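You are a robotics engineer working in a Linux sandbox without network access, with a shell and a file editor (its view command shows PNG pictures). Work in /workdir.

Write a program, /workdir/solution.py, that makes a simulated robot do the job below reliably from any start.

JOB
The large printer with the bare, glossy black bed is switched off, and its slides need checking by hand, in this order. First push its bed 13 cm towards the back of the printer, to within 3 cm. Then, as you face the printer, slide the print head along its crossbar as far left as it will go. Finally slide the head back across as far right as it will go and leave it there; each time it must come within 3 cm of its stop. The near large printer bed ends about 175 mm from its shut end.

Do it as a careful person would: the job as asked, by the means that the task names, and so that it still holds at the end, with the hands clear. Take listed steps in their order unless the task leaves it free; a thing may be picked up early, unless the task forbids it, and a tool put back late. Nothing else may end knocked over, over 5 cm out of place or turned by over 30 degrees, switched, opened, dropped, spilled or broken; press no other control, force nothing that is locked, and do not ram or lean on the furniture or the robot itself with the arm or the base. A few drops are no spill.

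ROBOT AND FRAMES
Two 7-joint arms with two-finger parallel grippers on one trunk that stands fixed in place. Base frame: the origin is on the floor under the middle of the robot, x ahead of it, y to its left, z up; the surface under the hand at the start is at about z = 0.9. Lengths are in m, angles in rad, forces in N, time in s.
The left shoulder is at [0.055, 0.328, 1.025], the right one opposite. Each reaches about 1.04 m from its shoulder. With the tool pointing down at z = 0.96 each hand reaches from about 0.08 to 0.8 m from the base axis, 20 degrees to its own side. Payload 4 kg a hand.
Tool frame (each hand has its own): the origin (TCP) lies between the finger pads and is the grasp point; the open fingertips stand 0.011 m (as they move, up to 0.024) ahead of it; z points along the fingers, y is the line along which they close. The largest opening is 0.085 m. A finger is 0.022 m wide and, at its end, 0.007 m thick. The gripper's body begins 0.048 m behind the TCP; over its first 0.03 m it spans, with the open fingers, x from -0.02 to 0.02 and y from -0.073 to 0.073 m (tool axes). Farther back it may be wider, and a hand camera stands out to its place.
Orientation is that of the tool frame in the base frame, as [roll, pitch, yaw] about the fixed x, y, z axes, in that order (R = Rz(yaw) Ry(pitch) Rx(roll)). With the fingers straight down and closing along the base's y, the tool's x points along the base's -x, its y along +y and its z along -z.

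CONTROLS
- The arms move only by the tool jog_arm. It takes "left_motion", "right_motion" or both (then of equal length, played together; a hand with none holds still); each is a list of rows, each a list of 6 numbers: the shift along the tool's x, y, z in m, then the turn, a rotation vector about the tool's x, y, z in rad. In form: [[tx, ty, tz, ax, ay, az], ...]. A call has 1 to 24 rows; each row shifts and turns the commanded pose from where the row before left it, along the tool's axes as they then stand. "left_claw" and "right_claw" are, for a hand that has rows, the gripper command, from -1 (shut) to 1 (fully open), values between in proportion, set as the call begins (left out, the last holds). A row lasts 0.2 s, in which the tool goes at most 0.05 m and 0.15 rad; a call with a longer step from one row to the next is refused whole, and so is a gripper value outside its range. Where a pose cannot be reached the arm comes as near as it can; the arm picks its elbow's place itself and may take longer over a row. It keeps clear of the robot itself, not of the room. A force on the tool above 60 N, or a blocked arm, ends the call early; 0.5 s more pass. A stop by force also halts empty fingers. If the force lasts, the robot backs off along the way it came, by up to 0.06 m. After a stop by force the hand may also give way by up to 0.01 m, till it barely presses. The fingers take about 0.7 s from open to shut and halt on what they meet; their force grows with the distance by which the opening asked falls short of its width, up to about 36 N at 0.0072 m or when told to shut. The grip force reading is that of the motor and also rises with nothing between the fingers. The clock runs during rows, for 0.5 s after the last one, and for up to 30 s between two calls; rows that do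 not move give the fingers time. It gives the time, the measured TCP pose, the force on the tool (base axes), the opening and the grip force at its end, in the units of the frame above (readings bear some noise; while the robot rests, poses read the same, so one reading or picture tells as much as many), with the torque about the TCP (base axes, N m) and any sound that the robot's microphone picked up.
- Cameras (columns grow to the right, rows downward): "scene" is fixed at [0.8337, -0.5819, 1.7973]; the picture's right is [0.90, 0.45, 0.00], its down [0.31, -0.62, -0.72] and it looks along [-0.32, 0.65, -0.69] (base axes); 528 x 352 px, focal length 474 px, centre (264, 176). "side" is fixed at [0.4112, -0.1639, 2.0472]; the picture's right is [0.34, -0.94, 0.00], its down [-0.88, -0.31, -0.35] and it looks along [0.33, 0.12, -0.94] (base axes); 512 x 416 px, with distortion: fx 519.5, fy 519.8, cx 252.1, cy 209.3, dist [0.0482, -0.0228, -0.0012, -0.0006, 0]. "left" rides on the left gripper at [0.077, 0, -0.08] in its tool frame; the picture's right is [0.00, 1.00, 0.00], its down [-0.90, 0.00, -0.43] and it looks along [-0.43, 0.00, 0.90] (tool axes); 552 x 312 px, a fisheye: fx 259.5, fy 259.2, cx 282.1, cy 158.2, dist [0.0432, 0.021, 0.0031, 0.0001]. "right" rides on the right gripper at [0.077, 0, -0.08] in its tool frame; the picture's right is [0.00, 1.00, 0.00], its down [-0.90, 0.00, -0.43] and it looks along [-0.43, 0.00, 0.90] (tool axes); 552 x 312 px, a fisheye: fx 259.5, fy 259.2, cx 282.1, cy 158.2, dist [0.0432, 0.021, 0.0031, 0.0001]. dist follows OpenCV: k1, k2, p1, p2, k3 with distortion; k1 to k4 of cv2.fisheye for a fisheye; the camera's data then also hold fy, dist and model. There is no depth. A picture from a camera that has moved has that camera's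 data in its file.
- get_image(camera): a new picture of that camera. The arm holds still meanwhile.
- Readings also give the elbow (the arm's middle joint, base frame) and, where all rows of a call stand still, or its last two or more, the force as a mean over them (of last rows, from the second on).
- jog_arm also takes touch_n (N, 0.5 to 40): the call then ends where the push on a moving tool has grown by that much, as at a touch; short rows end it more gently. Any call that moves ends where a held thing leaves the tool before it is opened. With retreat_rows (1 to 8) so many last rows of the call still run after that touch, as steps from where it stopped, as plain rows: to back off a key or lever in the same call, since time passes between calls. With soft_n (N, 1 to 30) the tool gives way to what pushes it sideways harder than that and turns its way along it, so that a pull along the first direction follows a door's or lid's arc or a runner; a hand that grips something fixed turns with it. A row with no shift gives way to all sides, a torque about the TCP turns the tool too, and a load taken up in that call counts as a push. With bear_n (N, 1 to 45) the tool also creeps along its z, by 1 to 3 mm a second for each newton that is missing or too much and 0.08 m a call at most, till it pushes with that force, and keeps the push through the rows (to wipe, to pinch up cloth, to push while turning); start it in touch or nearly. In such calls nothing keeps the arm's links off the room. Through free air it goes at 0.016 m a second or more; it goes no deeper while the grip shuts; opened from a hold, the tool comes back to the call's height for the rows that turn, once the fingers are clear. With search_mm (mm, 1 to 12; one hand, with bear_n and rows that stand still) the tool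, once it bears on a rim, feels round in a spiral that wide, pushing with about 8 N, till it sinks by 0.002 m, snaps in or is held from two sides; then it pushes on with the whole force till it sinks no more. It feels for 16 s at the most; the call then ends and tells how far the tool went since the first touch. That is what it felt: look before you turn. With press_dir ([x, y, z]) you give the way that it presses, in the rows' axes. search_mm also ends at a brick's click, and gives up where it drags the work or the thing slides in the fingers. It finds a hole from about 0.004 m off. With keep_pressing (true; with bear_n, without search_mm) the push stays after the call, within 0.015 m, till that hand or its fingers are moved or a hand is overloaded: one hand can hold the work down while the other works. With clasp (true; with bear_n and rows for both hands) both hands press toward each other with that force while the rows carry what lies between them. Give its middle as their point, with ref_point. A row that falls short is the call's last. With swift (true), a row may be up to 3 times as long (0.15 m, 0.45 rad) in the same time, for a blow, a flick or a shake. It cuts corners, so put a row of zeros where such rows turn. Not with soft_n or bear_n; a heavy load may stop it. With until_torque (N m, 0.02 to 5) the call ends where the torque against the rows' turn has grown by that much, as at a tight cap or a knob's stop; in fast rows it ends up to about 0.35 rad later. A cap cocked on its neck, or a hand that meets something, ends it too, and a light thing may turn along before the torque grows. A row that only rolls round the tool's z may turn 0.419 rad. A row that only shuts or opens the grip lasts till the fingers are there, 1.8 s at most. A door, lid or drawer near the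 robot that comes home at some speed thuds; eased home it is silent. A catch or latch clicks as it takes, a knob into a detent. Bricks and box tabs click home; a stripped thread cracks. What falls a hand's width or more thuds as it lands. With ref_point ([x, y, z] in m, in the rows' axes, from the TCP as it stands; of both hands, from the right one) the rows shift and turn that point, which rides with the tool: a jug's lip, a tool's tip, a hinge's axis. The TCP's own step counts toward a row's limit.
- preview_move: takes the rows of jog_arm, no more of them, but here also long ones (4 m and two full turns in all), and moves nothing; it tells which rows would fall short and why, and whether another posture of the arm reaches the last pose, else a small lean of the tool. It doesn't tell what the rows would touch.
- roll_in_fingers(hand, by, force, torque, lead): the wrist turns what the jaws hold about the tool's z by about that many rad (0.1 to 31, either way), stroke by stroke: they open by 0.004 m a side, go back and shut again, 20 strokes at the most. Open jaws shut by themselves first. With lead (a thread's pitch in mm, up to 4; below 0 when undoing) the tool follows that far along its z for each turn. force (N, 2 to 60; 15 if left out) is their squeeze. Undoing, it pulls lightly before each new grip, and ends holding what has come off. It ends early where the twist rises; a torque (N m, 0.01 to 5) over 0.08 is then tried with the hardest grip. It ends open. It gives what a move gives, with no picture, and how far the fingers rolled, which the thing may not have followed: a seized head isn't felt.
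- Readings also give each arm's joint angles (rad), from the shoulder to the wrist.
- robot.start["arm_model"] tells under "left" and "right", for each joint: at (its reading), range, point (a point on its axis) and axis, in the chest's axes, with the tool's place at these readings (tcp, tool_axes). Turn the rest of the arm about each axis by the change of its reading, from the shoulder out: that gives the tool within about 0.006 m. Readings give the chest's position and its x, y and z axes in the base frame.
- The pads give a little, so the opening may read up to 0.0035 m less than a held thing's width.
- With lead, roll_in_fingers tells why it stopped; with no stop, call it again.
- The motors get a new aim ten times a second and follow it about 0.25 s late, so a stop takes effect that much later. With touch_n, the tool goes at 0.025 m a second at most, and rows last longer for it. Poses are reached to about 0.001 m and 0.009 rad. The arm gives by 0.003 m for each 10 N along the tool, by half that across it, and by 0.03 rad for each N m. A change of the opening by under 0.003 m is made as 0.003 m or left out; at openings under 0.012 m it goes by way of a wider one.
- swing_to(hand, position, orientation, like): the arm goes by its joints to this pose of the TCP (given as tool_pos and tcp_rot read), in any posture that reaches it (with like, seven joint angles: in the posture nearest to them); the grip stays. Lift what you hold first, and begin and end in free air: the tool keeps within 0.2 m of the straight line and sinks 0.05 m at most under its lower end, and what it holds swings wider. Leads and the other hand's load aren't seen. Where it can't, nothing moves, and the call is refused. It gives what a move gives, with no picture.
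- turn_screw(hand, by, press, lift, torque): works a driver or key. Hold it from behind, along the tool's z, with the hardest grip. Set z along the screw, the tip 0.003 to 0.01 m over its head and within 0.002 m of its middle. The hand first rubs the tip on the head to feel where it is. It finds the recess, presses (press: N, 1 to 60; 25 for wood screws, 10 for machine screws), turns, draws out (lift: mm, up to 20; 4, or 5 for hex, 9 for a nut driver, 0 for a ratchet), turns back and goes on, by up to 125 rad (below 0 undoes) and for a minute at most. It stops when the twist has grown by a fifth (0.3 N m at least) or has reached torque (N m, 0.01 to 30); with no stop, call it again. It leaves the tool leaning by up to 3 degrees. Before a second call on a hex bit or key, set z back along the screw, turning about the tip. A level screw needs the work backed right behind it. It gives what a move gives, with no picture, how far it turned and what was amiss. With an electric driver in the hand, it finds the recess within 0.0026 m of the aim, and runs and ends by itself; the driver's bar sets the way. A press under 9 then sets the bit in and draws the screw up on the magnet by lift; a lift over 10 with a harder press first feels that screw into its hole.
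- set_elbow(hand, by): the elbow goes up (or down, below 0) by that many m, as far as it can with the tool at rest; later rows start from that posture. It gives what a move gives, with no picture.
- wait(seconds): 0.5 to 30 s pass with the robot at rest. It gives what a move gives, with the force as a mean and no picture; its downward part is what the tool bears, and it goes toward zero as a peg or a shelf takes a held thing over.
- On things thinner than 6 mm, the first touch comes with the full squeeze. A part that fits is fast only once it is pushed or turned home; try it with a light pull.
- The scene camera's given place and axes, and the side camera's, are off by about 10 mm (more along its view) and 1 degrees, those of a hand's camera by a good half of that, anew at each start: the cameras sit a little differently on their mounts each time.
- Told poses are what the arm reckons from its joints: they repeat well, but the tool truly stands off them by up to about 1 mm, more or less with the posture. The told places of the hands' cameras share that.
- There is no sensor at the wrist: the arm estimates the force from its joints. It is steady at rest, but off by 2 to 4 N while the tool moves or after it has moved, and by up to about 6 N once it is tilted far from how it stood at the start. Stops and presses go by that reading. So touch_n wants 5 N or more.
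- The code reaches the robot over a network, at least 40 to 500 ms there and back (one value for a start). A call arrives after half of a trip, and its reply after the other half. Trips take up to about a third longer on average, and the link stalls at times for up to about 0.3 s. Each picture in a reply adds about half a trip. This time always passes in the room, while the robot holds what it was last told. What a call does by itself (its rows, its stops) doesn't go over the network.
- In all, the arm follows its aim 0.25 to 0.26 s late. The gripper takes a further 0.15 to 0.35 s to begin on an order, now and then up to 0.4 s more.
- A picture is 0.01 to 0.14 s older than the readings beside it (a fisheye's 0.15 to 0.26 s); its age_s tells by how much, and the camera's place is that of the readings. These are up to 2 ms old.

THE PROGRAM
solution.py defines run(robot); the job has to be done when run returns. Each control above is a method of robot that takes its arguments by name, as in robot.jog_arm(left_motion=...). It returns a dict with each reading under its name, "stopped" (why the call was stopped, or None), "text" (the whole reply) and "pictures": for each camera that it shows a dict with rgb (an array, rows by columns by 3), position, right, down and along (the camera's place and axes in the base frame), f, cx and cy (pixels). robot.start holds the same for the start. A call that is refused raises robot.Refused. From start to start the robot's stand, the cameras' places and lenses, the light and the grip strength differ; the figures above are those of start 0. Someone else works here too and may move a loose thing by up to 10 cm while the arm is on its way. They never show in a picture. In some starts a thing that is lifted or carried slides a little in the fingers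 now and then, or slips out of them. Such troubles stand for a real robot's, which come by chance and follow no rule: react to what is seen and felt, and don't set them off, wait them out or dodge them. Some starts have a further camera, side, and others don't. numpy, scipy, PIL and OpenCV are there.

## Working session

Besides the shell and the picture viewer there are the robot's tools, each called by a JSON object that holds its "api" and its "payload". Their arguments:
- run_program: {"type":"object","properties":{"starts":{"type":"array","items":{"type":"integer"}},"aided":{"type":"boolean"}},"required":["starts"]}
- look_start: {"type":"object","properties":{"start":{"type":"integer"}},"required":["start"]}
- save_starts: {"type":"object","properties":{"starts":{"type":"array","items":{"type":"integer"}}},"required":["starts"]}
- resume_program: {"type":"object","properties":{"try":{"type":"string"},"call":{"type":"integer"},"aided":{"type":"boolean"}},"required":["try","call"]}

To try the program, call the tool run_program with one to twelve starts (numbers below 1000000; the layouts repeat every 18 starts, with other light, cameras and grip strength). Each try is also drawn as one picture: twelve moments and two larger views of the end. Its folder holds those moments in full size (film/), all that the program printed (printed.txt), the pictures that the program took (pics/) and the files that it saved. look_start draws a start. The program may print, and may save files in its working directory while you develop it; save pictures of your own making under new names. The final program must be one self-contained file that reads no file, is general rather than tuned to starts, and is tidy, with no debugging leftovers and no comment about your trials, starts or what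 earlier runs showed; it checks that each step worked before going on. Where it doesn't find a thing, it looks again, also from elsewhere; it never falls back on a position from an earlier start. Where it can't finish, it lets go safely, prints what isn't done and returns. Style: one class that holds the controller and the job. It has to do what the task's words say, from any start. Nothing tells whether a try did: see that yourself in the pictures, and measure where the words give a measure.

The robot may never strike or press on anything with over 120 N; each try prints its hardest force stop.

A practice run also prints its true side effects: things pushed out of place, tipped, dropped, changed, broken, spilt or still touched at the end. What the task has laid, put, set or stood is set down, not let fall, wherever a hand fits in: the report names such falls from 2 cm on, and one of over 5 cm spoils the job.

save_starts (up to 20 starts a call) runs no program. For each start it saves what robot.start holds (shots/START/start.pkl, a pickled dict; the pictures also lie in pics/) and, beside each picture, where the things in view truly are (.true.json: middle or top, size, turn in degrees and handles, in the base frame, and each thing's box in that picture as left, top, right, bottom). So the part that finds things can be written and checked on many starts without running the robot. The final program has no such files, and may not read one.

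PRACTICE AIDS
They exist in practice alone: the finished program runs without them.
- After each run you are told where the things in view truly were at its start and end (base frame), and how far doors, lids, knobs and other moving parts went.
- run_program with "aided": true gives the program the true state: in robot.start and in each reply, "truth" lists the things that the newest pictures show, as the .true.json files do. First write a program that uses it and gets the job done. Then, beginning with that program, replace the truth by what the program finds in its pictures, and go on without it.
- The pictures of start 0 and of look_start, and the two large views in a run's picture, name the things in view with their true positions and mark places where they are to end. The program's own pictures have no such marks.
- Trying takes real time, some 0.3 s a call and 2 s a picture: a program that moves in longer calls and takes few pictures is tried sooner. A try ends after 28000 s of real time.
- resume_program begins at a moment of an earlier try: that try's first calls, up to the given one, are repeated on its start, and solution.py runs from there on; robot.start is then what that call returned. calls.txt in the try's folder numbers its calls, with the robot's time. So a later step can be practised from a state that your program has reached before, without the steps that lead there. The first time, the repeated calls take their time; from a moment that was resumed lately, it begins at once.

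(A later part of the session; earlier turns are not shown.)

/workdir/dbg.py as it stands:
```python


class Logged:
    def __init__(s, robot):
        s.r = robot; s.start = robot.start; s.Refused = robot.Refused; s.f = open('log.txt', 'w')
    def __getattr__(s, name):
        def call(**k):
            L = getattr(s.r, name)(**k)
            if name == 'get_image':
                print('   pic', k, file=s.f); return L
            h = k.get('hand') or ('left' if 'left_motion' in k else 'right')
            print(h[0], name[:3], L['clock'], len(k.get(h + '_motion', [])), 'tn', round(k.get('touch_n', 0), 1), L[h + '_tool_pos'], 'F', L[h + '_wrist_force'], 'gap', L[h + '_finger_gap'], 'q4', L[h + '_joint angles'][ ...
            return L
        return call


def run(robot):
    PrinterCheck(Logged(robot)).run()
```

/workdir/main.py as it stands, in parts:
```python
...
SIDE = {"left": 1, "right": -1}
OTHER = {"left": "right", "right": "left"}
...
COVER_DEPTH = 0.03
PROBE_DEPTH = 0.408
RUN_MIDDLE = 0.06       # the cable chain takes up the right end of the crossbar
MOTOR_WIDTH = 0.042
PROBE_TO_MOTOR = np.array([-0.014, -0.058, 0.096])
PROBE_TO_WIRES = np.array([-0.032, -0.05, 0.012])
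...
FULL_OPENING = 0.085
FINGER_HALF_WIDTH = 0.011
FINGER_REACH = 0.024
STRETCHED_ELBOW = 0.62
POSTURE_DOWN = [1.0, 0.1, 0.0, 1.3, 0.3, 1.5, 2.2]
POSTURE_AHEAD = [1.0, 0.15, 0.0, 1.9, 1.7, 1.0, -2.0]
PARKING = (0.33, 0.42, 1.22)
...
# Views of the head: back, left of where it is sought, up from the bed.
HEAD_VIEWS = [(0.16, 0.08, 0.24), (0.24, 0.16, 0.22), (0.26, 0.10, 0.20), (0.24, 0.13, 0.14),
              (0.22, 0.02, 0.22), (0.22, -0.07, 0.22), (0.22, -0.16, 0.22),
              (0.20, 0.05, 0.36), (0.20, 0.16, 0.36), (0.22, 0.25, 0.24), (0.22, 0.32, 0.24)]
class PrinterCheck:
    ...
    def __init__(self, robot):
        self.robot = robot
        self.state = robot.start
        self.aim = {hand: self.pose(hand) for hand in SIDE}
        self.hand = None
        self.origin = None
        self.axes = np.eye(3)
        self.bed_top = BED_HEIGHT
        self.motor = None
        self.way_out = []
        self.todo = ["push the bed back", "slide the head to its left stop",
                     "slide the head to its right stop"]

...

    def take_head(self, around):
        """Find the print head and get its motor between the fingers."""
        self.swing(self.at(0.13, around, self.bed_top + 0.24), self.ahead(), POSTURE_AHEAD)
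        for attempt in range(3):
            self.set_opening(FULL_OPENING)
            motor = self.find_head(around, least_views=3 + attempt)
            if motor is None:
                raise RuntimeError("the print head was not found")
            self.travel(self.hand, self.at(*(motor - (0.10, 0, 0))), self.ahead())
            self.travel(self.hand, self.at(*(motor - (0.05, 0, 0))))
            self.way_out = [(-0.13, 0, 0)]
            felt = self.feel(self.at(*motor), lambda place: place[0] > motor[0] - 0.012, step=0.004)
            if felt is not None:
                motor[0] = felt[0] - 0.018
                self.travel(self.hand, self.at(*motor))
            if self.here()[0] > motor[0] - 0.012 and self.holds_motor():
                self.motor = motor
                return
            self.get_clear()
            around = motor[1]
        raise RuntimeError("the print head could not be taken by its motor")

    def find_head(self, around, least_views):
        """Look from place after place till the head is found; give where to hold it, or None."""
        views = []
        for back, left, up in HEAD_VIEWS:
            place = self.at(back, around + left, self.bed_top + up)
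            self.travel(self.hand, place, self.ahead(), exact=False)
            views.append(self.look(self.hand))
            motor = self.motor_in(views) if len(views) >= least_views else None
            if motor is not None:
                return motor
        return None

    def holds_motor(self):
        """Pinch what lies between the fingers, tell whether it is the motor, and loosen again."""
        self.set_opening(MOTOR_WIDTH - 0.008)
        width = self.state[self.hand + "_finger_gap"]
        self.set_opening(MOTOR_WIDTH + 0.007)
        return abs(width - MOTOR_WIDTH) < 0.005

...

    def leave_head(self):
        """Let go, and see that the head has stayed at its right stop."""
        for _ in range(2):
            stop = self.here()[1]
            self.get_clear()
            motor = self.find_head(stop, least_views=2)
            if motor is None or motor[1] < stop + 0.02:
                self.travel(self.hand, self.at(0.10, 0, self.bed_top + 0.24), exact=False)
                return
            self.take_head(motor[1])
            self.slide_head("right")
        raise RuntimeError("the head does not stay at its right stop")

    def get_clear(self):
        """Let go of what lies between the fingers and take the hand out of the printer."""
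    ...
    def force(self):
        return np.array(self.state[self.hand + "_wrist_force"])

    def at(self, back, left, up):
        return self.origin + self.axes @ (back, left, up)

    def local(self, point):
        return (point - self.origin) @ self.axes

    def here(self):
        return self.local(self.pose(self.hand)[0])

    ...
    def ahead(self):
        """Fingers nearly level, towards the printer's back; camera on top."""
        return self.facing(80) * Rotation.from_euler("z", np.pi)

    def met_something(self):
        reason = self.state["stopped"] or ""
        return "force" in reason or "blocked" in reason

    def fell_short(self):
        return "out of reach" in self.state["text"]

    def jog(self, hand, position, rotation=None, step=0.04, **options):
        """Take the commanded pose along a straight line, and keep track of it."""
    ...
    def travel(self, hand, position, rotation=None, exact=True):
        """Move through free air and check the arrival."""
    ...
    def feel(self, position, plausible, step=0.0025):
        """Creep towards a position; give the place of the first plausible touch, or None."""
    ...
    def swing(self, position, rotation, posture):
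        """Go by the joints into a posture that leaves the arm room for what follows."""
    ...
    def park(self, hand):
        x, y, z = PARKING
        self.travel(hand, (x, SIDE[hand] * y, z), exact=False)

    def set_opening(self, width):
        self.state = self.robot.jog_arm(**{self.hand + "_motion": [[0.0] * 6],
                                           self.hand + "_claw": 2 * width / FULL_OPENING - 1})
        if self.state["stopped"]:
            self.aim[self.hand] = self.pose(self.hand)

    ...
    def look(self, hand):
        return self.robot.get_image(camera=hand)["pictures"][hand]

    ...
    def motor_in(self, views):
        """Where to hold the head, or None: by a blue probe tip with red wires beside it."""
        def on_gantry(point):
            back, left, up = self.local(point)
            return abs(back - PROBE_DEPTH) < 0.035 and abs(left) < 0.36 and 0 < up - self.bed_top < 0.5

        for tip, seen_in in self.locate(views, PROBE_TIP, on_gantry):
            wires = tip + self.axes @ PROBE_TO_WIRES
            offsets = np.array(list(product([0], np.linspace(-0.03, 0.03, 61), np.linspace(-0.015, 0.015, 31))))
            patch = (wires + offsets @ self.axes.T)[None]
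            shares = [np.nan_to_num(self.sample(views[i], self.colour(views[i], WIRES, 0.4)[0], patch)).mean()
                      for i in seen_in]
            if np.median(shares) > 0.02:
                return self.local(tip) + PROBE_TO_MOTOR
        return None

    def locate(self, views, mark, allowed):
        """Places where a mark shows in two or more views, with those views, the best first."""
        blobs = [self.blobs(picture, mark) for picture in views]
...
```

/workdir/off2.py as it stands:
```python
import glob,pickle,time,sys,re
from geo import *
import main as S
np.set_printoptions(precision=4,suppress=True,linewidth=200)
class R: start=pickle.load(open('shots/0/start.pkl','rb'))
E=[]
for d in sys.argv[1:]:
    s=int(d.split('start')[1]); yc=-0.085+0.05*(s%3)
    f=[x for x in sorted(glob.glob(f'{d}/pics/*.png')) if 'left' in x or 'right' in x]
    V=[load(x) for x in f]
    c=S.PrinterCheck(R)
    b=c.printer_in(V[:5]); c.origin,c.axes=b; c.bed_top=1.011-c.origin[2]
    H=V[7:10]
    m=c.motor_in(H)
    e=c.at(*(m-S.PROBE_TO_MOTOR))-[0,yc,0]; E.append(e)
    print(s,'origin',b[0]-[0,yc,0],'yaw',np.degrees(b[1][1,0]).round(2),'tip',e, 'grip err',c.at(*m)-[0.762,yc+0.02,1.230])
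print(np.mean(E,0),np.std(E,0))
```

```bash
cd /workdir && cp main.py main_v1.py && python3 - <<'E'
s=open('main.py').read()
def rep(a,b):
    global s
    assert s.count(a)==1,(s.count(a),a)
    s=s.replace(a,b)
rep("PROBE_DEPTH = 0.408","PROBE_DEPTH = 0.41")
rep("PROBE_TO_MOTOR = np.array([-0.014, -0.058, 0.096])","PROBE_TO_MOTOR = np.array([-0.022, -0.059, 0.10])")
rep("""RUN_MIDDLE = 0.06       # the cable chain takes up the right end of the crossbar
""","""RUN_MIDDLE = 0.06       # the cable chain takes up the right end of the crossbar
BED_HALF_WIDTH = 0.23
""")
rep("(0.24, 0.13, 0.14),","(0.24, 0.13, 0.16),")
rep("""        self.motor = None
        self.way_out""","""        self.motor = None
        self.drag = None
        self.way_out""")
a=s.index("    def take_head(self, around):"); b=s.index("    def leave_head(self):")
s=s[:a]+'''    def take_head(self, around):
        """Find the print head and get its motor between the fingers."""
        self.swing(self.at(0.13, around, self.bed_top + 0.24), self.ahead(), POSTURE_AHEAD)
        lift = 0.0
        for attempt in range(4):
            self.set_opening(FULL_OPENING)
            motor = self.find_head(around, least_views=3 + attempt)
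            if motor is None:
                raise RuntimeError("the print head was not found")
            self.motor = motor + (0, 0, lift)
            if self.reach_in():
                excess = self.pinch() - MOTOR_WIDTH
                if PINCH_RANGE[0] < excess < PINCH_RANGE[1]:
                    return
                lift += 0.012 * np.sign(excess)     # below the motor is a wider box, above it is air
            self.get_clear()
            around = motor[1]
        raise RuntimeError("the print head could not be taken by its motor")

    def find_head(self, around, least_views):
        """Look from place after place till the head is found; give where to hold it, or None."""
        views = []
        for back, left, up in HEAD_VIEWS:
            left = np.clip(around + left, -BED_HALF_WIDTH, BED_HALF_WIDTH)
            self.travel(self.hand, self.at(back, left, self.bed_top + up), self.ahead(), exact=False)
            views.append(self.look(self.hand))
            motor = self.motor_in(views) if len(views) >= least_views else None
            if motor is not None:
                return motor
        return None

    def reach_in(self):
        """Feel forward with open fingers; tell whether they got as deep as the motor."""
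        depth = self.motor[0]
        self.travel(self.hand, self.at(*(self.motor - (0.10, 0, 0))), self.ahead())
        self.travel(self.hand, self.at(*(self.motor - (0.04, 0, 0))))
        self.way_out = [(-0.13, 0, 0)]
        felt = self.feel(self.at(*self.motor), lambda place: place[0] > depth - 0.004, step=0.004)
        if self.here()[0] < depth - 0.01:
            return False
        if felt is not None:
            self.motor[0] = felt[0] - 0.012
            self.travel(self.hand, self.at(*self.motor))
        return True

    def pinch(self):
        """Give the width of what lies between the fingers, and leave them loose around the motor."""
        self.set_opening(MOTOR_WIDTH - 0.01)
        width = self.state[self.hand + "_finger_gap"]
        self.set_opening(MOTOR_WIDTH + 2 * FINGER_PLAY)
        return width

    def slide_head(self, way):
        """Slide the head to its stop; change hands where the arm's reach ends before it."""
        for _ in range(4):
            at_stop = self.slide_on(SIDE[way])
            if at_stop and PINCH_RANGE[0] < self.pinch() - MOTOR_WIDTH < PINCH_RANGE[1]:
                print(f"The head is at its {way} stop, {self.here()[1] * 1000:+.0f} mm from the middle.")
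                return
            around = self.here()[1]
            self.get_clear()
            if not at_stop:
                self.travel(self.hand, self.at(0.13, around, self.bed_top + 0.24), exact=False)
                self.park(self.hand)
                self.hand = OTHER[self.hand]
            self.take_head(around)
        raise RuntimeError(f"the head did not reach its {way} stop")

    def slide_on(self, sign):
        """Push the head along the crossbar.  True at its stop, False where the reach ends.

        It is at the stop once a push well above its running drag, made from a standstill,
        takes it no farther.
        """
        depth, _, height = self.motor
        direction = sign * self.axes[:, 1]
        rest = self.force()
        extra, stalled = 15.0, False
        for _ in range(40):
            if self.state[self.hand + "_joint angles"][3] < STRETCHED_ELBOW:
                return False
            limit = min((self.drag or 7.0) + extra, 52)
            before = self.here()[1]
            push = (rest - self.force()) @ direction
            left = self.local(self.aim[self.hand][0])[1] + sign * 0.04
            self.jog(self.hand, self.at(depth, left, height), self.ahead(),
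                     step=0.0025 if stalled else 0.004, touch_n=float(np.clip(limit - push, 5, 40)))
            gone = sign * (self.here()[1] - before)
            if self.fell_short():
                return False
            if not self.state["stopped"] and gone > 0.03:
                self.drag = min(self.drag or np.inf, max(2.0, (rest - self.force()) @ direction))
                extra = 15.0
            if gone > 0.006:
                stalled = False
            elif self.met_something() or not self.state["stopped"]:
                if (stalled and self.drag) or limit > 45:
                    slack = max(self.state[self.hand + "_finger_gap"] - MOTOR_WIDTH, 0) / 2
                    self.jog(self.hand, self.at(depth, self.here()[1] - sign * slack, height))
                    return True
                stalled = True
                extra += 4 if self.drag else 8
        raise RuntimeError("the head's stop was not felt")

'''+s[b:]
rep("""FINGER_REACH = 0.024
""","""FINGER_REACH = 0.024
FINGER_PLAY = 0.0035
PINCH_RANGE = (-0.005, 0.012)
""")
rep('''            if np.median(shares) > 0.02:
                return self.local(tip) + PROBE_TO_MOTOR
''','''            if np.median(shares) > 0.02:
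                # Range is what the views tell least well, so the crossbar's depth settles it.
                eye = self.local(np.mean([views[i]["position"] for i in seen_in], axis=0))
                ray = self.local(tip) - eye
                return eye + ray * (PROBE_DEPTH - eye[0]) / ray[0] + PROBE_TO_MOTOR
''')
open('main.py','w').write(s)
E
sed -i 's/\[0.762,yc+0.02,1.230\]/[0.758,yc+0.02,1.230]/' off2.py; python3 off2.py runs/005_start* runs/007_start*; cat main.py dbg.py > solution.py
```

```text
1 origin [0.3701 0.0009 0.962 ] yaw 0.27 tip [0.7798 0.0822 1.1291] grip err [ 0.      0.0031 -0.0009]
13 origin [0.3696 0.0045 0.9695] yaw -0.18 tip [0.7798 0.0827 1.1295] grip err [-0.0004  0.0037 -0.0005]
2 origin [0.3684 0.0044 0.9642] yaw -0.12 tip [0.7786 0.0738 1.1339] grip err [-0.0016 -0.0052  0.0039]
3 origin [ 0.368  -0.0013  0.9636] yaw -0.01 tip [0.778  0.0849 1.1327] grip err [-0.002   0.0059  0.0027]
21 origin [ 0.3745 -0.0017  0.9602] yaw 0.92 tip [0.7831 0.0835 1.1258] grip err [ 0.0041  0.0042 -0.0042]
22 origin [ 0.3697 -0.0001  0.9604] yaw -0.02 tip [0.7798 0.0817 1.1346] grip err [-0.0003  0.0027  0.0046]
23 origin [0.3713 0.0051 0.9603] yaw -0.1 tip [0.7815 0.0759 1.1249] grip err [ 0.0014 -0.0031 -0.0051]
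[0.7801 0.0807 1.1301] [0.0016 0.0038 0.0035]
```

{"api": "run_program", "payload": {"starts": [21,24,25,26,27,28]}}

```text
start 21: the program ran to its end; ended at 134 s after 71 calls; force stops 0; side effects: none; picture: runs/008_start21/film.png
truly, at the start (base frame, m): near large printer bed middle [0.659, -0.085, 1.002], slid to -0.105 (shut -0.15, open 0.2); near large printer print head middle [0.798, -0.122, 1.22], slid to -0.02 (shut -0.22, open 0.1); near large printer print key middle [0.517, 0.316, 0.999], slid to -0.0 (shut 0.0, open 0.003); near large printer home key middle [0.501, 0.316, 0.982], slid to -0.0 (shut 0.0, open 0.003); near large printer heat key middle [0.517, 0.28, 0.999], slid to -0.0 (shut 0.0, open 0.003); near large printer probe key middle [0.501, 0.28, 0.982], slid to -0.0 (shut 0.0, open 0.003); near large printer load key middle [0.517, 0.244, 0.999], slid to -0.0 (shut 0.0, open 0.003); near large printer stop key middle [0.501, 0.244, 0.982], slid to -0.0 (shut 0.0, open 0.003); near large printer power switch middle [0.364, 0.155, 0.964], turned to -7.0 degrees (shut -7.0, open 7.0); hex driver middle [0.394, -0.512, 0.904], turned -145.0 degrees; far large printer home key middle [0.525, -0.634, 1.011], slid to -0.0 (shut 0.0, open 0.003); far large printer print key middle [0.541, -0.634, 1.029], slid to -0.0 (shut 0.0, open 0.003); far large printer probe key middle [0.525, -0.67, 1.011], slid to -0.0 (shut 0.0, open 0.003); far large printer heat key middle [0.541, -0.67, 1.029], slid to -0.0 (shut 0.0, open 0.003); solid bed glue tin middle [0.66, 0.49, 0.911], turned -90.0 degrees; far large printer stop key middle [0.525, -0.706, 1.011], slid to -0.0 (shut 0.0, open 0.003)
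truly, at the end (base frame, m): near large printer bed middle [0.789, -0.085, 1.002], slid to 0.0249 (shut -0.15, open 0.2); near large printer print head middle [0.798, -0.242, 1.218], slid to 0.1 (shut -0.22, open 0.1); near large printer print key middle [0.517, 0.316, 0.999], slid to -0.0 (shut 0.0, open 0.003); near large printer home key middle [0.501, 0.316, 0.982], slid to -0.0 (shut 0.0, open 0.003); near large printer heat key middle [0.517, 0.28, 0.999], slid to -0.0 (shut 0.0, open 0.003); near large printer probe key middle [0.501, 0.28, 0.982], slid to -0.0 (shut 0.0, open 0.003); near large printer load key middle [0.517, 0.244, 0.999], slid to -0.0 (shut 0.0, open 0.003); near large printer stop key middle [0.501, 0.244, 0.982], slid to -0.0 (shut 0.0, open 0.003); near large printer gantry middle [0.826, -0.072, 1.181], slid to 0.1064 (shut 0.0, open 0.44); near large printer power switch middle [0.364, 0.155, 0.964], turned to -7.0 degrees (shut -7.0, open 7.0)
truly, parts that move: near large printer bed slides from -150 (shut) to 200 (open) mm: -105 at the start, -105 to 24.9 on the way, 24.9 at the end; near large printer print head slides from -220 (shut) to 100 (open) mm: -20 at the start, -220 to 100 on the way, 100 at the end; near large printer print key slides from 0 (shut) to 3 (open) mm: -0 at the start, -0 to -0 on the way, -0 at the end; near large printer home key slides from 0 (shut) to 3 (open) mm: -0 at the start, -0 to -0 on the way, -0 at the end; near large printer heat key slides from 0 (shut) to 3 (open) mm: -0 at the start, -0 to -0 on the way, -0 at the end; near large printer probe key slides from 0 (shut) to 3 (open) mm: -0 at the start, -0 to -0 on the way, -0 at the end; near large printer load key slides from 0 (shut) to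 3 (open) mm: -0 at the start, -0 to -0 on the way, -0 at the end; near large printer stop key slides from 0 (shut) to 3 (open) mm: -0 at the start, -0 to -0 on the way, -0 at the end
Printer front at [ 0.375 -0.087  0.96 ]; working with the right hand.
The bed has gone back 131 mm.
The head is at its left stop, +216 mm from the middle.
The head is at its right stop, -108 mm from the middle.
Done: bed pushed back, head slid to its left stop and left at its right stop.

start 24: the program ran to its end; ended at 253 s after 146 calls; force stops 0; side effects: none; picture: runs/008_start24/film.png
truly, at the start (base frame, m): near large printer bed middle [0.659, -0.085, 1.002], slid to -0.105 (shut -0.15, open 0.2); near large printer print head middle [0.798, -0.122, 1.22], slid to -0.02 (shut -0.22, open 0.1); near large printer print key middle [0.517, 0.316, 0.999], slid to -0.0 (shut 0.0, open 0.003); near large printer home key middle [0.501, 0.316, 0.982], slid to -0.0 (shut 0.0, open 0.003); near large printer heat key middle [0.517, 0.28, 0.999], slid to -0.0 (shut 0.0, open 0.003); near large printer probe key middle [0.501, 0.28, 0.982], slid to -0.0 (shut 0.0, open 0.003); near large printer load key middle [0.517, 0.244, 0.999], slid to -0.0 (shut 0.0, open 0.003); near large printer stop key middle [0.501, 0.244, 0.982], slid to -0.0 (shut 0.0, open 0.003); near large printer power switch middle [0.364, 0.155, 0.964], turned to -7.0 degrees (shut -7.0, open 7.0); hex driver middle [0.394, -0.512, 0.904], turned -145.0 degrees; far large printer home key middle [0.525, -0.634, 1.011], slid to -0.0 (shut 0.0, open 0.003); far large printer print key middle [0.541, -0.634, 1.029], slid to -0.0 (shut 0.0, open 0.003); far large printer probe key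 middle [0.525, -0.67, 1.011], slid to -0.0 (shut 0.0, open 0.003); far large printer heat key middle [0.541, -0.67, 1.029], slid to -0.0 (shut 0.0, open 0.003); solid bed glue tin middle [0.66, 0.49, 0.911], turned -90.0 degrees; far large printer stop key middle [0.525, -0.706, 1.011], slid to -0.0 (shut 0.0, open 0.003)
truly, at the end (base frame, m): near large printer bed middle [0.785, -0.085, 1.002], slid to 0.0213 (shut -0.15, open 0.2); near large printer print head middle [0.798, -0.242, 1.218], slid to 0.1 (shut -0.22, open 0.1); near large printer print key middle [0.517, 0.316, 0.999], slid to -0.0 (shut 0.0, open 0.003); near large printer home key middle [0.501, 0.316, 0.982], slid to -0.0 (shut 0.0, open 0.003); near large printer heat key middle [0.517, 0.28, 0.999], slid to -0.0 (shut 0.0, open 0.003); near large printer probe key middle [0.501, 0.28, 0.982], slid to -0.0 (shut 0.0, open 0.003); near large printer load key middle [0.517, 0.244, 0.999], slid to -0.0 (shut 0.0, open 0.003); near large printer power switch middle [0.364, 0.155, 0.964], turned to -7.0 degrees (shut -7.0, open 7.0); near large printer gantry middle [0.826, -0.072, 1.181], slid to 0.1062 (shut 0.0, open 0.44)
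truly, parts that move: near large printer bed slides from -150 (shut) to 200 (open) mm: -105 at the start, -105 to 21.3 on the way, 21.3 at the end; near large printer print head slides from -220 (shut) to 100 (open) mm: -20 at the start, -220 to 100 on the way, 100 at the end; near large printer print key slides from 0 (shut) to 3 (open) mm: -0 at the start, -0 to -0 on the way, -0 at the end; near large printer home key slides from 0 (shut) to 3 (open) mm: -0 at the start, -0 to -0 on the way, -0 at the end; near large printer heat key slides from 0 (shut) to 3 (open) mm: -0 at the start, -0 to -0 on the way, -0 at the end; near large printer probe key slides from 0 (shut) to 3 (open) mm: -0 at the start, -0 to -0 on the way, -0 at the end; near large printer load key slides from 0 (shut) to 3 (open) mm: -0 at the start, -0 to -0 on the way, -0 at the end; near large printer stop key slides from 0 (shut) to 3 (open) mm: -0 at the start, -0 to -0 on the way, -0 at the end
Printer front at [ 0.361 -0.085  0.959]; working with the right hand.
The bed has gone back 115 mm.
The bed has gone back 127 mm.
The head is at its left stop, +227 mm from the middle.
The head is at its right stop, -96 mm from the middle.
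Done: bed pushed back, head slid to its left stop and left at its right stop.

start 25: the program ran to its end; ended at 149 s after 71 calls; force stops 0; side effects: none; picture: runs/008_start25/film.png
truly, at the start (base frame, m): near large printer bed middle [0.659, -0.035, 1.002], slid to -0.105 (shut -0.15, open 0.2); near large printer print head middle [0.798, -0.072, 1.22], slid to -0.02 (shut -0.22, open 0.1); near large printer heat key middle [0.517, 0.33, 0.999], slid to -0.0 (shut 0.0, open 0.003); near large printer probe key middle [0.501, 0.33, 0.982], slid to -0.0 (shut 0.0, open 0.003); near large printer print key middle [0.517, 0.366, 0.999], slid to -0.0 (shut 0.0, open 0.003); near large printer home key middle [0.501, 0.366, 0.982], slid to -0.0 (shut 0.0, open 0.003); near large printer load key middle [0.517, 0.294, 0.999], slid to -0.0 (shut 0.0, open 0.003); near large printer stop key middle [0.501, 0.294, 0.982], slid to -0.0 (shut 0.0, open 0.003); near large printer power switch middle [0.364, 0.205, 0.964], turned to -7.0 degrees (shut -7.0, open 7.0); hex driver middle [0.394, -0.462, 0.904], turned -145.0 degrees; far large printer home key middle [0.525, -0.584, 1.011], slid to -0.0 (shut 0.0, open 0.003); far large printer print key middle [0.541, -0.584, 1.029], slid to -0.0 (shut 0.0, open 0.003); far large printer probe key middle [0.525, -0.62, 1.011], slid to -0.0 (shut 0.0, open 0.003); far large printer heat key middle [0.541, -0.62, 1.029], slid to -0.0 (shut 0.0, open 0.003); far large printer stop key middle [0.525, -0.656, 1.011], slid to -0.0 (shut 0.0, open 0.003); far large printer load key middle [0.541, -0.656, 1.029], slid to -0.0 (shut 0.0, open 0.003)
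truly, at the end (base frame, m): near large printer bed middle [0.789, -0.035, 1.002], slid to 0.0255 (shut -0.15, open 0.2); near large printer print head middle [0.798, -0.192, 1.218], slid to 0.1 (shut -0.22, open 0.1); hex driver middle [0.394, -0.462, 0.904], turned -145.0 degrees; far large printer print key middle [0.541, -0.584, 1.029], slid to -0.0 (shut 0.0, open 0.003); far large printer home key middle [0.525, -0.584, 1.011], slid to -0.0 (shut 0.0, open 0.003); far large printer heat key middle [0.541, -0.62, 1.029], slid to -0.0 (shut 0.0, open 0.003); far large printer probe key middle [0.525, -0.62, 1.011], slid to -0.0 (shut 0.0, open 0.003); near large printer gantry middle [0.826, -0.022, 1.181], slid to 0.1065 (shut 0.0, open 0.44); far large printer load key middle [0.541, -0.656, 1.029], slid to -0.0 (shut 0.0, open 0.003); far large printer stop key middle [0.525, -0.656, 1.011], slid to -0.0 (shut 0.0, open 0.003); near large printer power switch middle [0.364, 0.205, 0.964], turned to -7.0 degrees (shut -7.0, open 7.0); far large printer power switch middle [0.341, -0.745, 0.964], turned to -7.0 degrees (shut -7.0, open 7.0); near large printer load key middle [0.517, 0.294, 0.999], slid to -0.0 (shut 0.0, open 0.003); near large printer stop key middle [0.501, 0.294, 0.982], slid to -0.0 (shut 0.0, open 0.003); near large printer heat key middle [0.517, 0.33, 0.999], slid to -0.0 (shut 0.0, open 0.003)
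truly, parts that move: near large printer bed slides from -150 (shut) to 200 (open) mm: -105 at the start, -105 to 25.5 on the way, 25.5 at the end; near large printer print head slides from -220 (shut) to 100 (open) mm: -20 at the start, -220 to 100 on the way, 100 at the end; near large printer heat key slides from 0 (shut) to 3 (open) mm: -0 at the start, -0 to -0 on the way, -0 at the end; near large printer probe key slides from 0 (shut) to 3 (open) mm: -0 at the start, -0 to -0 on the way, -0 at the end; near large printer print key slides from 0 (shut) to 3 (open) mm: -0 at the start, -0 to -0 on the way, -0 at the end; near large printer home key slides from 0 (shut) to 3 (open) mm: -0 at the start, -0 to -0 on the way, -0 at the end; near large printer load key slides from 0 (shut) to 3 (open) mm: -0 at the start, -0 to -0 on the way, -0 at the end; near large printer stop key slides from 0 (shut) to 3 (open) mm: -0 at the start, -0 to -0 on the way, -0 at the end
Printer front at [ 0.365 -0.034  0.965]; working with the left hand.
The bed has gone back 131 mm.
The head is at its left stop, +221 mm from the middle.
The head is at its right stop, -103 mm from the middle.
Done: bed pushed back, head slid to its left stop and left at its right stop.

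start 26: the program ran to its end; ended at 162 s after 71 calls; force stops 0; side effects: none; picture: runs/008_start26/film.png
truly, at the start (base frame, m): near large printer bed middle [0.659, 0.015, 1.002], slid to -0.105 (shut -0.15, open 0.2); near large printer print head middle [0.798, -0.022, 1.22], slid to -0.02 (shut -0.22, open 0.1); near large printer power switch middle [0.364, 0.255, 0.964], turned to -7.0 degrees (shut -7.0, open 7.0); near large printer load key middle [0.517, 0.344, 0.999], slid to -0.0 (shut 0.0, open 0.003); near large printer stop key middle [0.501, 0.344, 0.982], slid to -0.0 (shut 0.0, open 0.003); near large printer heat key middle [0.517, 0.38, 0.999], slid to -0.0 (shut 0.0, open 0.003); near large printer probe key middle [0.501, 0.38, 0.982], slid to -0.0 (shut 0.0, open 0.003); near large printer print key middle [0.517, 0.416, 0.999], slid to -0.0 (shut 0.0, open 0.003); near large printer home key middle [0.501, 0.416, 0.982], slid to -0.0 (shut 0.0, open 0.003); hex driver middle [0.394, -0.412, 0.904], turned -145.0 degrees; far large printer home key middle [0.525, -0.534, 1.011], slid to -0.0 (shut 0.0, open 0.003); far large printer print key middle [0.541, -0.534, 1.029], slid to -0.0 (shut 0.0, open 0.003); far large printer probe key middle [0.525, -0.57, 1.011], slid to -0.0 (shut 0.0, open 0.003); far large printer heat key middle [0.541, -0.57, 1.029], slid to -0.0 (shut 0.0, open 0.003); far large printer stop key middle [0.525, -0.606, 1.011], slid to -0.0 (shut 0.0, open 0.003); far large printer load key middle [0.541, -0.606, 1.029], slid to -0.0 (shut 0.0, open 0.003)
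truly, at the end (base frame, m): near large printer bed middle [0.788, 0.015, 1.002], slid to 0.0244 (shut -0.15, open 0.2); near large printer print head middle [0.798, -0.142, 1.218], slid to 0.1 (shut -0.22, open 0.1); far large printer print key middle [0.541, -0.534, 1.029], slid to -0.0 (shut 0.0, open 0.003); far large printer home key middle [0.525, -0.534, 1.011], slid to -0.0 (shut 0.0, open 0.003); hex driver middle [0.394, -0.412, 0.904], turned -145.0 degrees; far large printer heat key middle [0.541, -0.57, 1.029], slid to -0.0 (shut 0.0, open 0.003); far large printer probe key middle [0.525, -0.57, 1.011], slid to -0.0 (shut 0.0, open 0.003); far large printer load key middle [0.541, -0.606, 1.029], slid to -0.0 (shut 0.0, open 0.003); far large printer stop key middle [0.525, -0.606, 1.011], slid to -0.0 (shut 0.0, open 0.003); near large printer gantry middle [0.826, 0.028, 1.181], slid to 0.1064 (shut 0.0, open 0.44); far large printer power switch middle [0.341, -0.695, 0.964], turned to -7.0 degrees (shut -7.0, open 7.0); near large printer power switch middle [0.364, 0.255, 0.964], turned to -7.0 degrees (shut -7.0, open 7.0); near large printer load key middle [0.517, 0.344, 0.999], slid to -0.0 (shut 0.0, open 0.003); near large printer stop key middle [0.501, 0.344, 0.982], slid to -0.0 (shut 0.0, open 0.003); near large printer heat key middle [0.517, 0.38, 0.999], slid to -0.0 (shut 0.0, open 0.003)
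truly, parts that move: near large printer bed slides from -150 (shut) to 200 (open) mm: -105 at the start, -105 to 24.4 on the way, 24.4 at the end; near large printer print head slides from -220 (shut) to 100 (open) mm: -20 at the start, -220 to 100 on the way, 100 at the end; near large printer power switch turns from -7 (shut) to 7 (open) degrees: -7 at the start, -7 to -7 on the way, -7 at the end; near large printer load key slides from 0 (shut) to 3 (open) mm: -0 at the start, -0 to -0 on the way, -0 at the end; near large printer stop key slides from 0 (shut) to 3 (open) mm: -0 at the start, -0 to -0 on the way, -0 at the end; near large printer heat key slides from 0 (shut) to 3 (open) mm: -0 at the start, -0 to -0 on the way, -0 at the end; near large printer probe key slides from 0 (shut) to 3 (open) mm: -0 at the start, -0 to -0 on the way, -0 at the end; near large printer print key slides from 0 (shut) to 3 (open) mm: -0 at the start, -0 to -0 on the way, -0 at the end
Printer front at [0.37  0.015 0.964]; working with the left hand.
The bed has gone back 130 mm.
The head is at its left stop, +227 mm from the middle.
The head is at its right stop, -98 mm from the middle.
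Done: bed pushed back, head slid to its left stop and left at its right stop.

start 27: the program ran to its end; ended at 153 s after 71 calls; force stops 0; side effects: none; picture: runs/008_start27/film.png
truly, at the start (base frame, m): near large printer bed middle [0.659, -0.085, 1.002], slid to -0.105 (shut -0.15, open 0.2); near large printer print head middle [0.798, -0.122, 1.22], slid to -0.02 (shut -0.22, open 0.1); near large printer print key middle [0.517, 0.316, 0.999], slid to -0.0 (shut 0.0, open 0.003); near large printer home key middle [0.501, 0.316, 0.982], slid to -0.0 (shut 0.0, open 0.003); near large printer heat key middle [0.517, 0.28, 0.999], slid to -0.0 (shut 0.0, open 0.003); near large printer probe key middle [0.501, 0.28, 0.982], slid to -0.0 (shut 0.0, open 0.003); near large printer load key middle [0.517, 0.244, 0.999], slid to -0.0 (shut 0.0, open 0.003); near large printer stop key middle [0.501, 0.244, 0.982], slid to -0.0 (shut 0.0, open 0.003); near large printer power switch middle [0.364, 0.155, 0.964], turned to -7.0 degrees (shut -7.0, open 7.0); hex driver middle [0.394, -0.512, 0.904], turned -145.0 degrees; far large printer home key middle [0.525, -0.634, 1.011], slid to -0.0 (shut 0.0, open 0.003); far large printer print key middle [0.541, -0.634, 1.029], slid to -0.0 (shut 0.0, open 0.003); far large printer probe key middle [0.525, -0.67, 1.011], slid to -0.0 (shut 0.0, open 0.003); far large printer heat key middle [0.541, -0.67, 1.029], slid to -0.0 (shut 0.0, open 0.003); solid bed glue tin middle [0.66, 0.49, 0.911], turned -90.0 degrees; far large printer stop key middle [0.525, -0.706, 1.011], slid to -0.0 (shut 0.0, open 0.003)
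truly, at the end (base frame, m): near large printer bed middle [0.789, -0.085, 1.002], slid to 0.0253 (shut -0.15, open 0.2); near large printer print head middle [0.798, -0.242, 1.218], slid to 0.0999 (shut -0.22, open 0.1); near large printer print key middle [0.517, 0.316, 0.999], slid to -0.0 (shut 0.0, open 0.003); near large printer home key middle [0.501, 0.316, 0.982], slid to -0.0 (shut 0.0, open 0.003); near large printer heat key middle [0.517, 0.28, 0.999], slid to -0.0 (shut 0.0, open 0.003); near large printer probe key middle [0.501, 0.28, 0.982], slid to -0.0 (shut 0.0, open 0.003); near large printer load key middle [0.517, 0.244, 0.999], slid to -0.0 (shut 0.0, open 0.003); near large printer stop key middle [0.501, 0.244, 0.982], slid to -0.0 (shut 0.0, open 0.003); near large printer gantry middle [0.826, -0.072, 1.181], slid to 0.1063 (shut 0.0, open 0.44); near large printer power switch middle [0.364, 0.155, 0.964], turned to -7.0 degrees (shut -7.0, open 7.0)
truly, parts that move: near large printer bed slides from -150 (shut) to 200 (open) mm: -105 at the start, -105 to 25.3 on the way, 25.3 at the end; near large printer print head slides from -220 (shut) to 100 (open) mm: -20 at the start, -220 to 100 on the way, 99.9 at the end; near large printer print key slides from 0 (shut) to 3 (open) mm: -0 at the start, -0 to -0 on the way, -0 at the end; near large printer home key slides from 0 (shut) to 3 (open) mm: -0 at the start, -0 to -0 on the way, -0 at the end; near large printer heat key slides from 0 (shut) to 3 (open) mm: -0 at the start, -0 to -0 on the way, -0 at the end; near large printer probe key slides from 0 (shut) to 3 (open) mm: -0 at the start, -0 to -0 on the way, -0 at the end; near large printer load key slides from 0 (shut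) to 3 (open) mm: -0 at the start, -0 to -0 on the way, -0 at the end; near large printer stop key slides from 0 (shut) to 3 (open) mm: -0 at the start, -0 to -0 on the way, -0 at the end
Printer front at [ 0.365 -0.088  0.963]; working with the right hand.
The bed has gone back 128 mm.
The head is at its left stop, +227 mm from the middle.
The head is at its right stop, -97 mm from the middle.
Done: bed pushed back, head slid to its left stop and left at its right stop.

start 28: the program ran to its end; ended at 144 s after 71 calls; force stops 0; side effects: none; picture: runs/008_start28/film.png
truly, at the start (base frame, m): near large printer bed middle [0.659, -0.035, 1.002], slid to -0.105 (shut -0.15, open 0.2); near large printer print head middle [0.798, -0.072, 1.22], slid to -0.02 (shut -0.22, open 0.1); near large printer heat key middle [0.517, 0.33, 0.999], slid to -0.0 (shut 0.0, open 0.003); near large printer probe key middle [0.501, 0.33, 0.982], slid to -0.0 (shut 0.0, open 0.003); near large printer print key middle [0.517, 0.366, 0.999], slid to -0.0 (shut 0.0, open 0.003); near large printer home key middle [0.501, 0.366, 0.982], slid to -0.0 (shut 0.0, open 0.003); near large printer load key middle [0.517, 0.294, 0.999], slid to -0.0 (shut 0.0, open 0.003); near large printer stop key middle [0.501, 0.294, 0.982], slid to -0.0 (shut 0.0, open 0.003); near large printer power switch middle [0.364, 0.205, 0.964], turned to -7.0 degrees (shut -7.0, open 7.0); hex driver middle [0.394, -0.462, 0.904], turned -145.0 degrees; far large printer home key middle [0.525, -0.584, 1.011], slid to -0.0 (shut 0.0, open 0.003); far large printer print key middle [0.541, -0.584, 1.029], slid to -0.0 (shut 0.0, open 0.003); far large printer probe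 key middle [0.525, -0.62, 1.011], slid to -0.0 (shut 0.0, open 0.003); far large printer heat key middle [0.541, -0.62, 1.029], slid to -0.0 (shut 0.0, open 0.003); far large printer stop key middle [0.525, -0.656, 1.011], slid to -0.0 (shut 0.0, open 0.003); far large printer load key middle [0.541, -0.656, 1.029], slid to -0.0 (shut 0.0, open 0.003)
truly, at the end (base frame, m): near large printer bed middle [0.789, -0.035, 1.002], slid to 0.0251 (shut -0.15, open 0.2); near large printer print head middle [0.798, -0.192, 1.218], slid to 0.1 (shut -0.22, open 0.1); hex driver middle [0.394, -0.462, 0.904], turned -145.0 degrees; far large printer probe key middle [0.525, -0.62, 1.011], slid to -0.0 (shut 0.0, open 0.003); near large printer gantry middle [0.826, -0.022, 1.181], slid to 0.1065 (shut 0.0, open 0.44); far large printer load key middle [0.541, -0.656, 1.029], slid to -0.0 (shut 0.0, open 0.003); far large printer stop key middle [0.525, -0.656, 1.011], slid to -0.0 (shut 0.0, open 0.003); near large printer power switch middle [0.364, 0.205, 0.964], turned to -7.0 degrees (shut -7.0, open 7.0); far large printer power switch middle [0.341, -0.745, 0.964], turned to -7.0 degrees (shut -7.0, open 7.0); near large printer load key middle [0.517, 0.294, 0.999], slid to -0.0 (shut 0.0, open 0.003); near large printer stop key middle [0.501, 0.294, 0.982], slid to -0.0 (shut 0.0, open 0.003); near large printer heat key middle [0.517, 0.33, 0.999], slid to -0.0 (shut 0.0, open 0.003)
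truly, parts that move: near large printer bed slides from -150 (shut) to 200 (open) mm: -105 at the start, -105 to 25.1 on the way, 25.1 at the end; near large printer print head slides from -220 (shut) to 100 (open) mm: -20 at the start, -220 to 100 on the way, 100 at the end; near large printer heat key slides from 0 (shut) to 3 (open) mm: -0 at the start, -0 to -0 on the way, -0 at the end; near large printer probe key slides from 0 (shut) to 3 (open) mm: -0 at the start, -0 to -0 on the way, -0 at the end; near large printer print key slides from 0 (shut) to 3 (open) mm: -0 at the start, -0 to -0 on the way, -0 at the end; near large printer home key slides from 0 (shut) to 3 (open) mm: -0 at the start, -0 to -0 on the way, -0 at the end; near large printer load key slides from 0 (shut) to 3 (open) mm: -0 at the start, -0 to -0 on the way, -0 at the end; near large printer stop key slides from 0 (shut) to 3 (open) mm: -0 at the start, -0 to -0 on the way, -0 at the end
Printer front at [ 0.364 -0.035  0.961]; working with the left hand.
The bed has gone back 130 mm.
The head is at its left stop, +217 mm from the middle.
The head is at its right stop, -103 mm from the middle.
Done: bed pushed back, head slid to its left stop and left at its right stop.
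```

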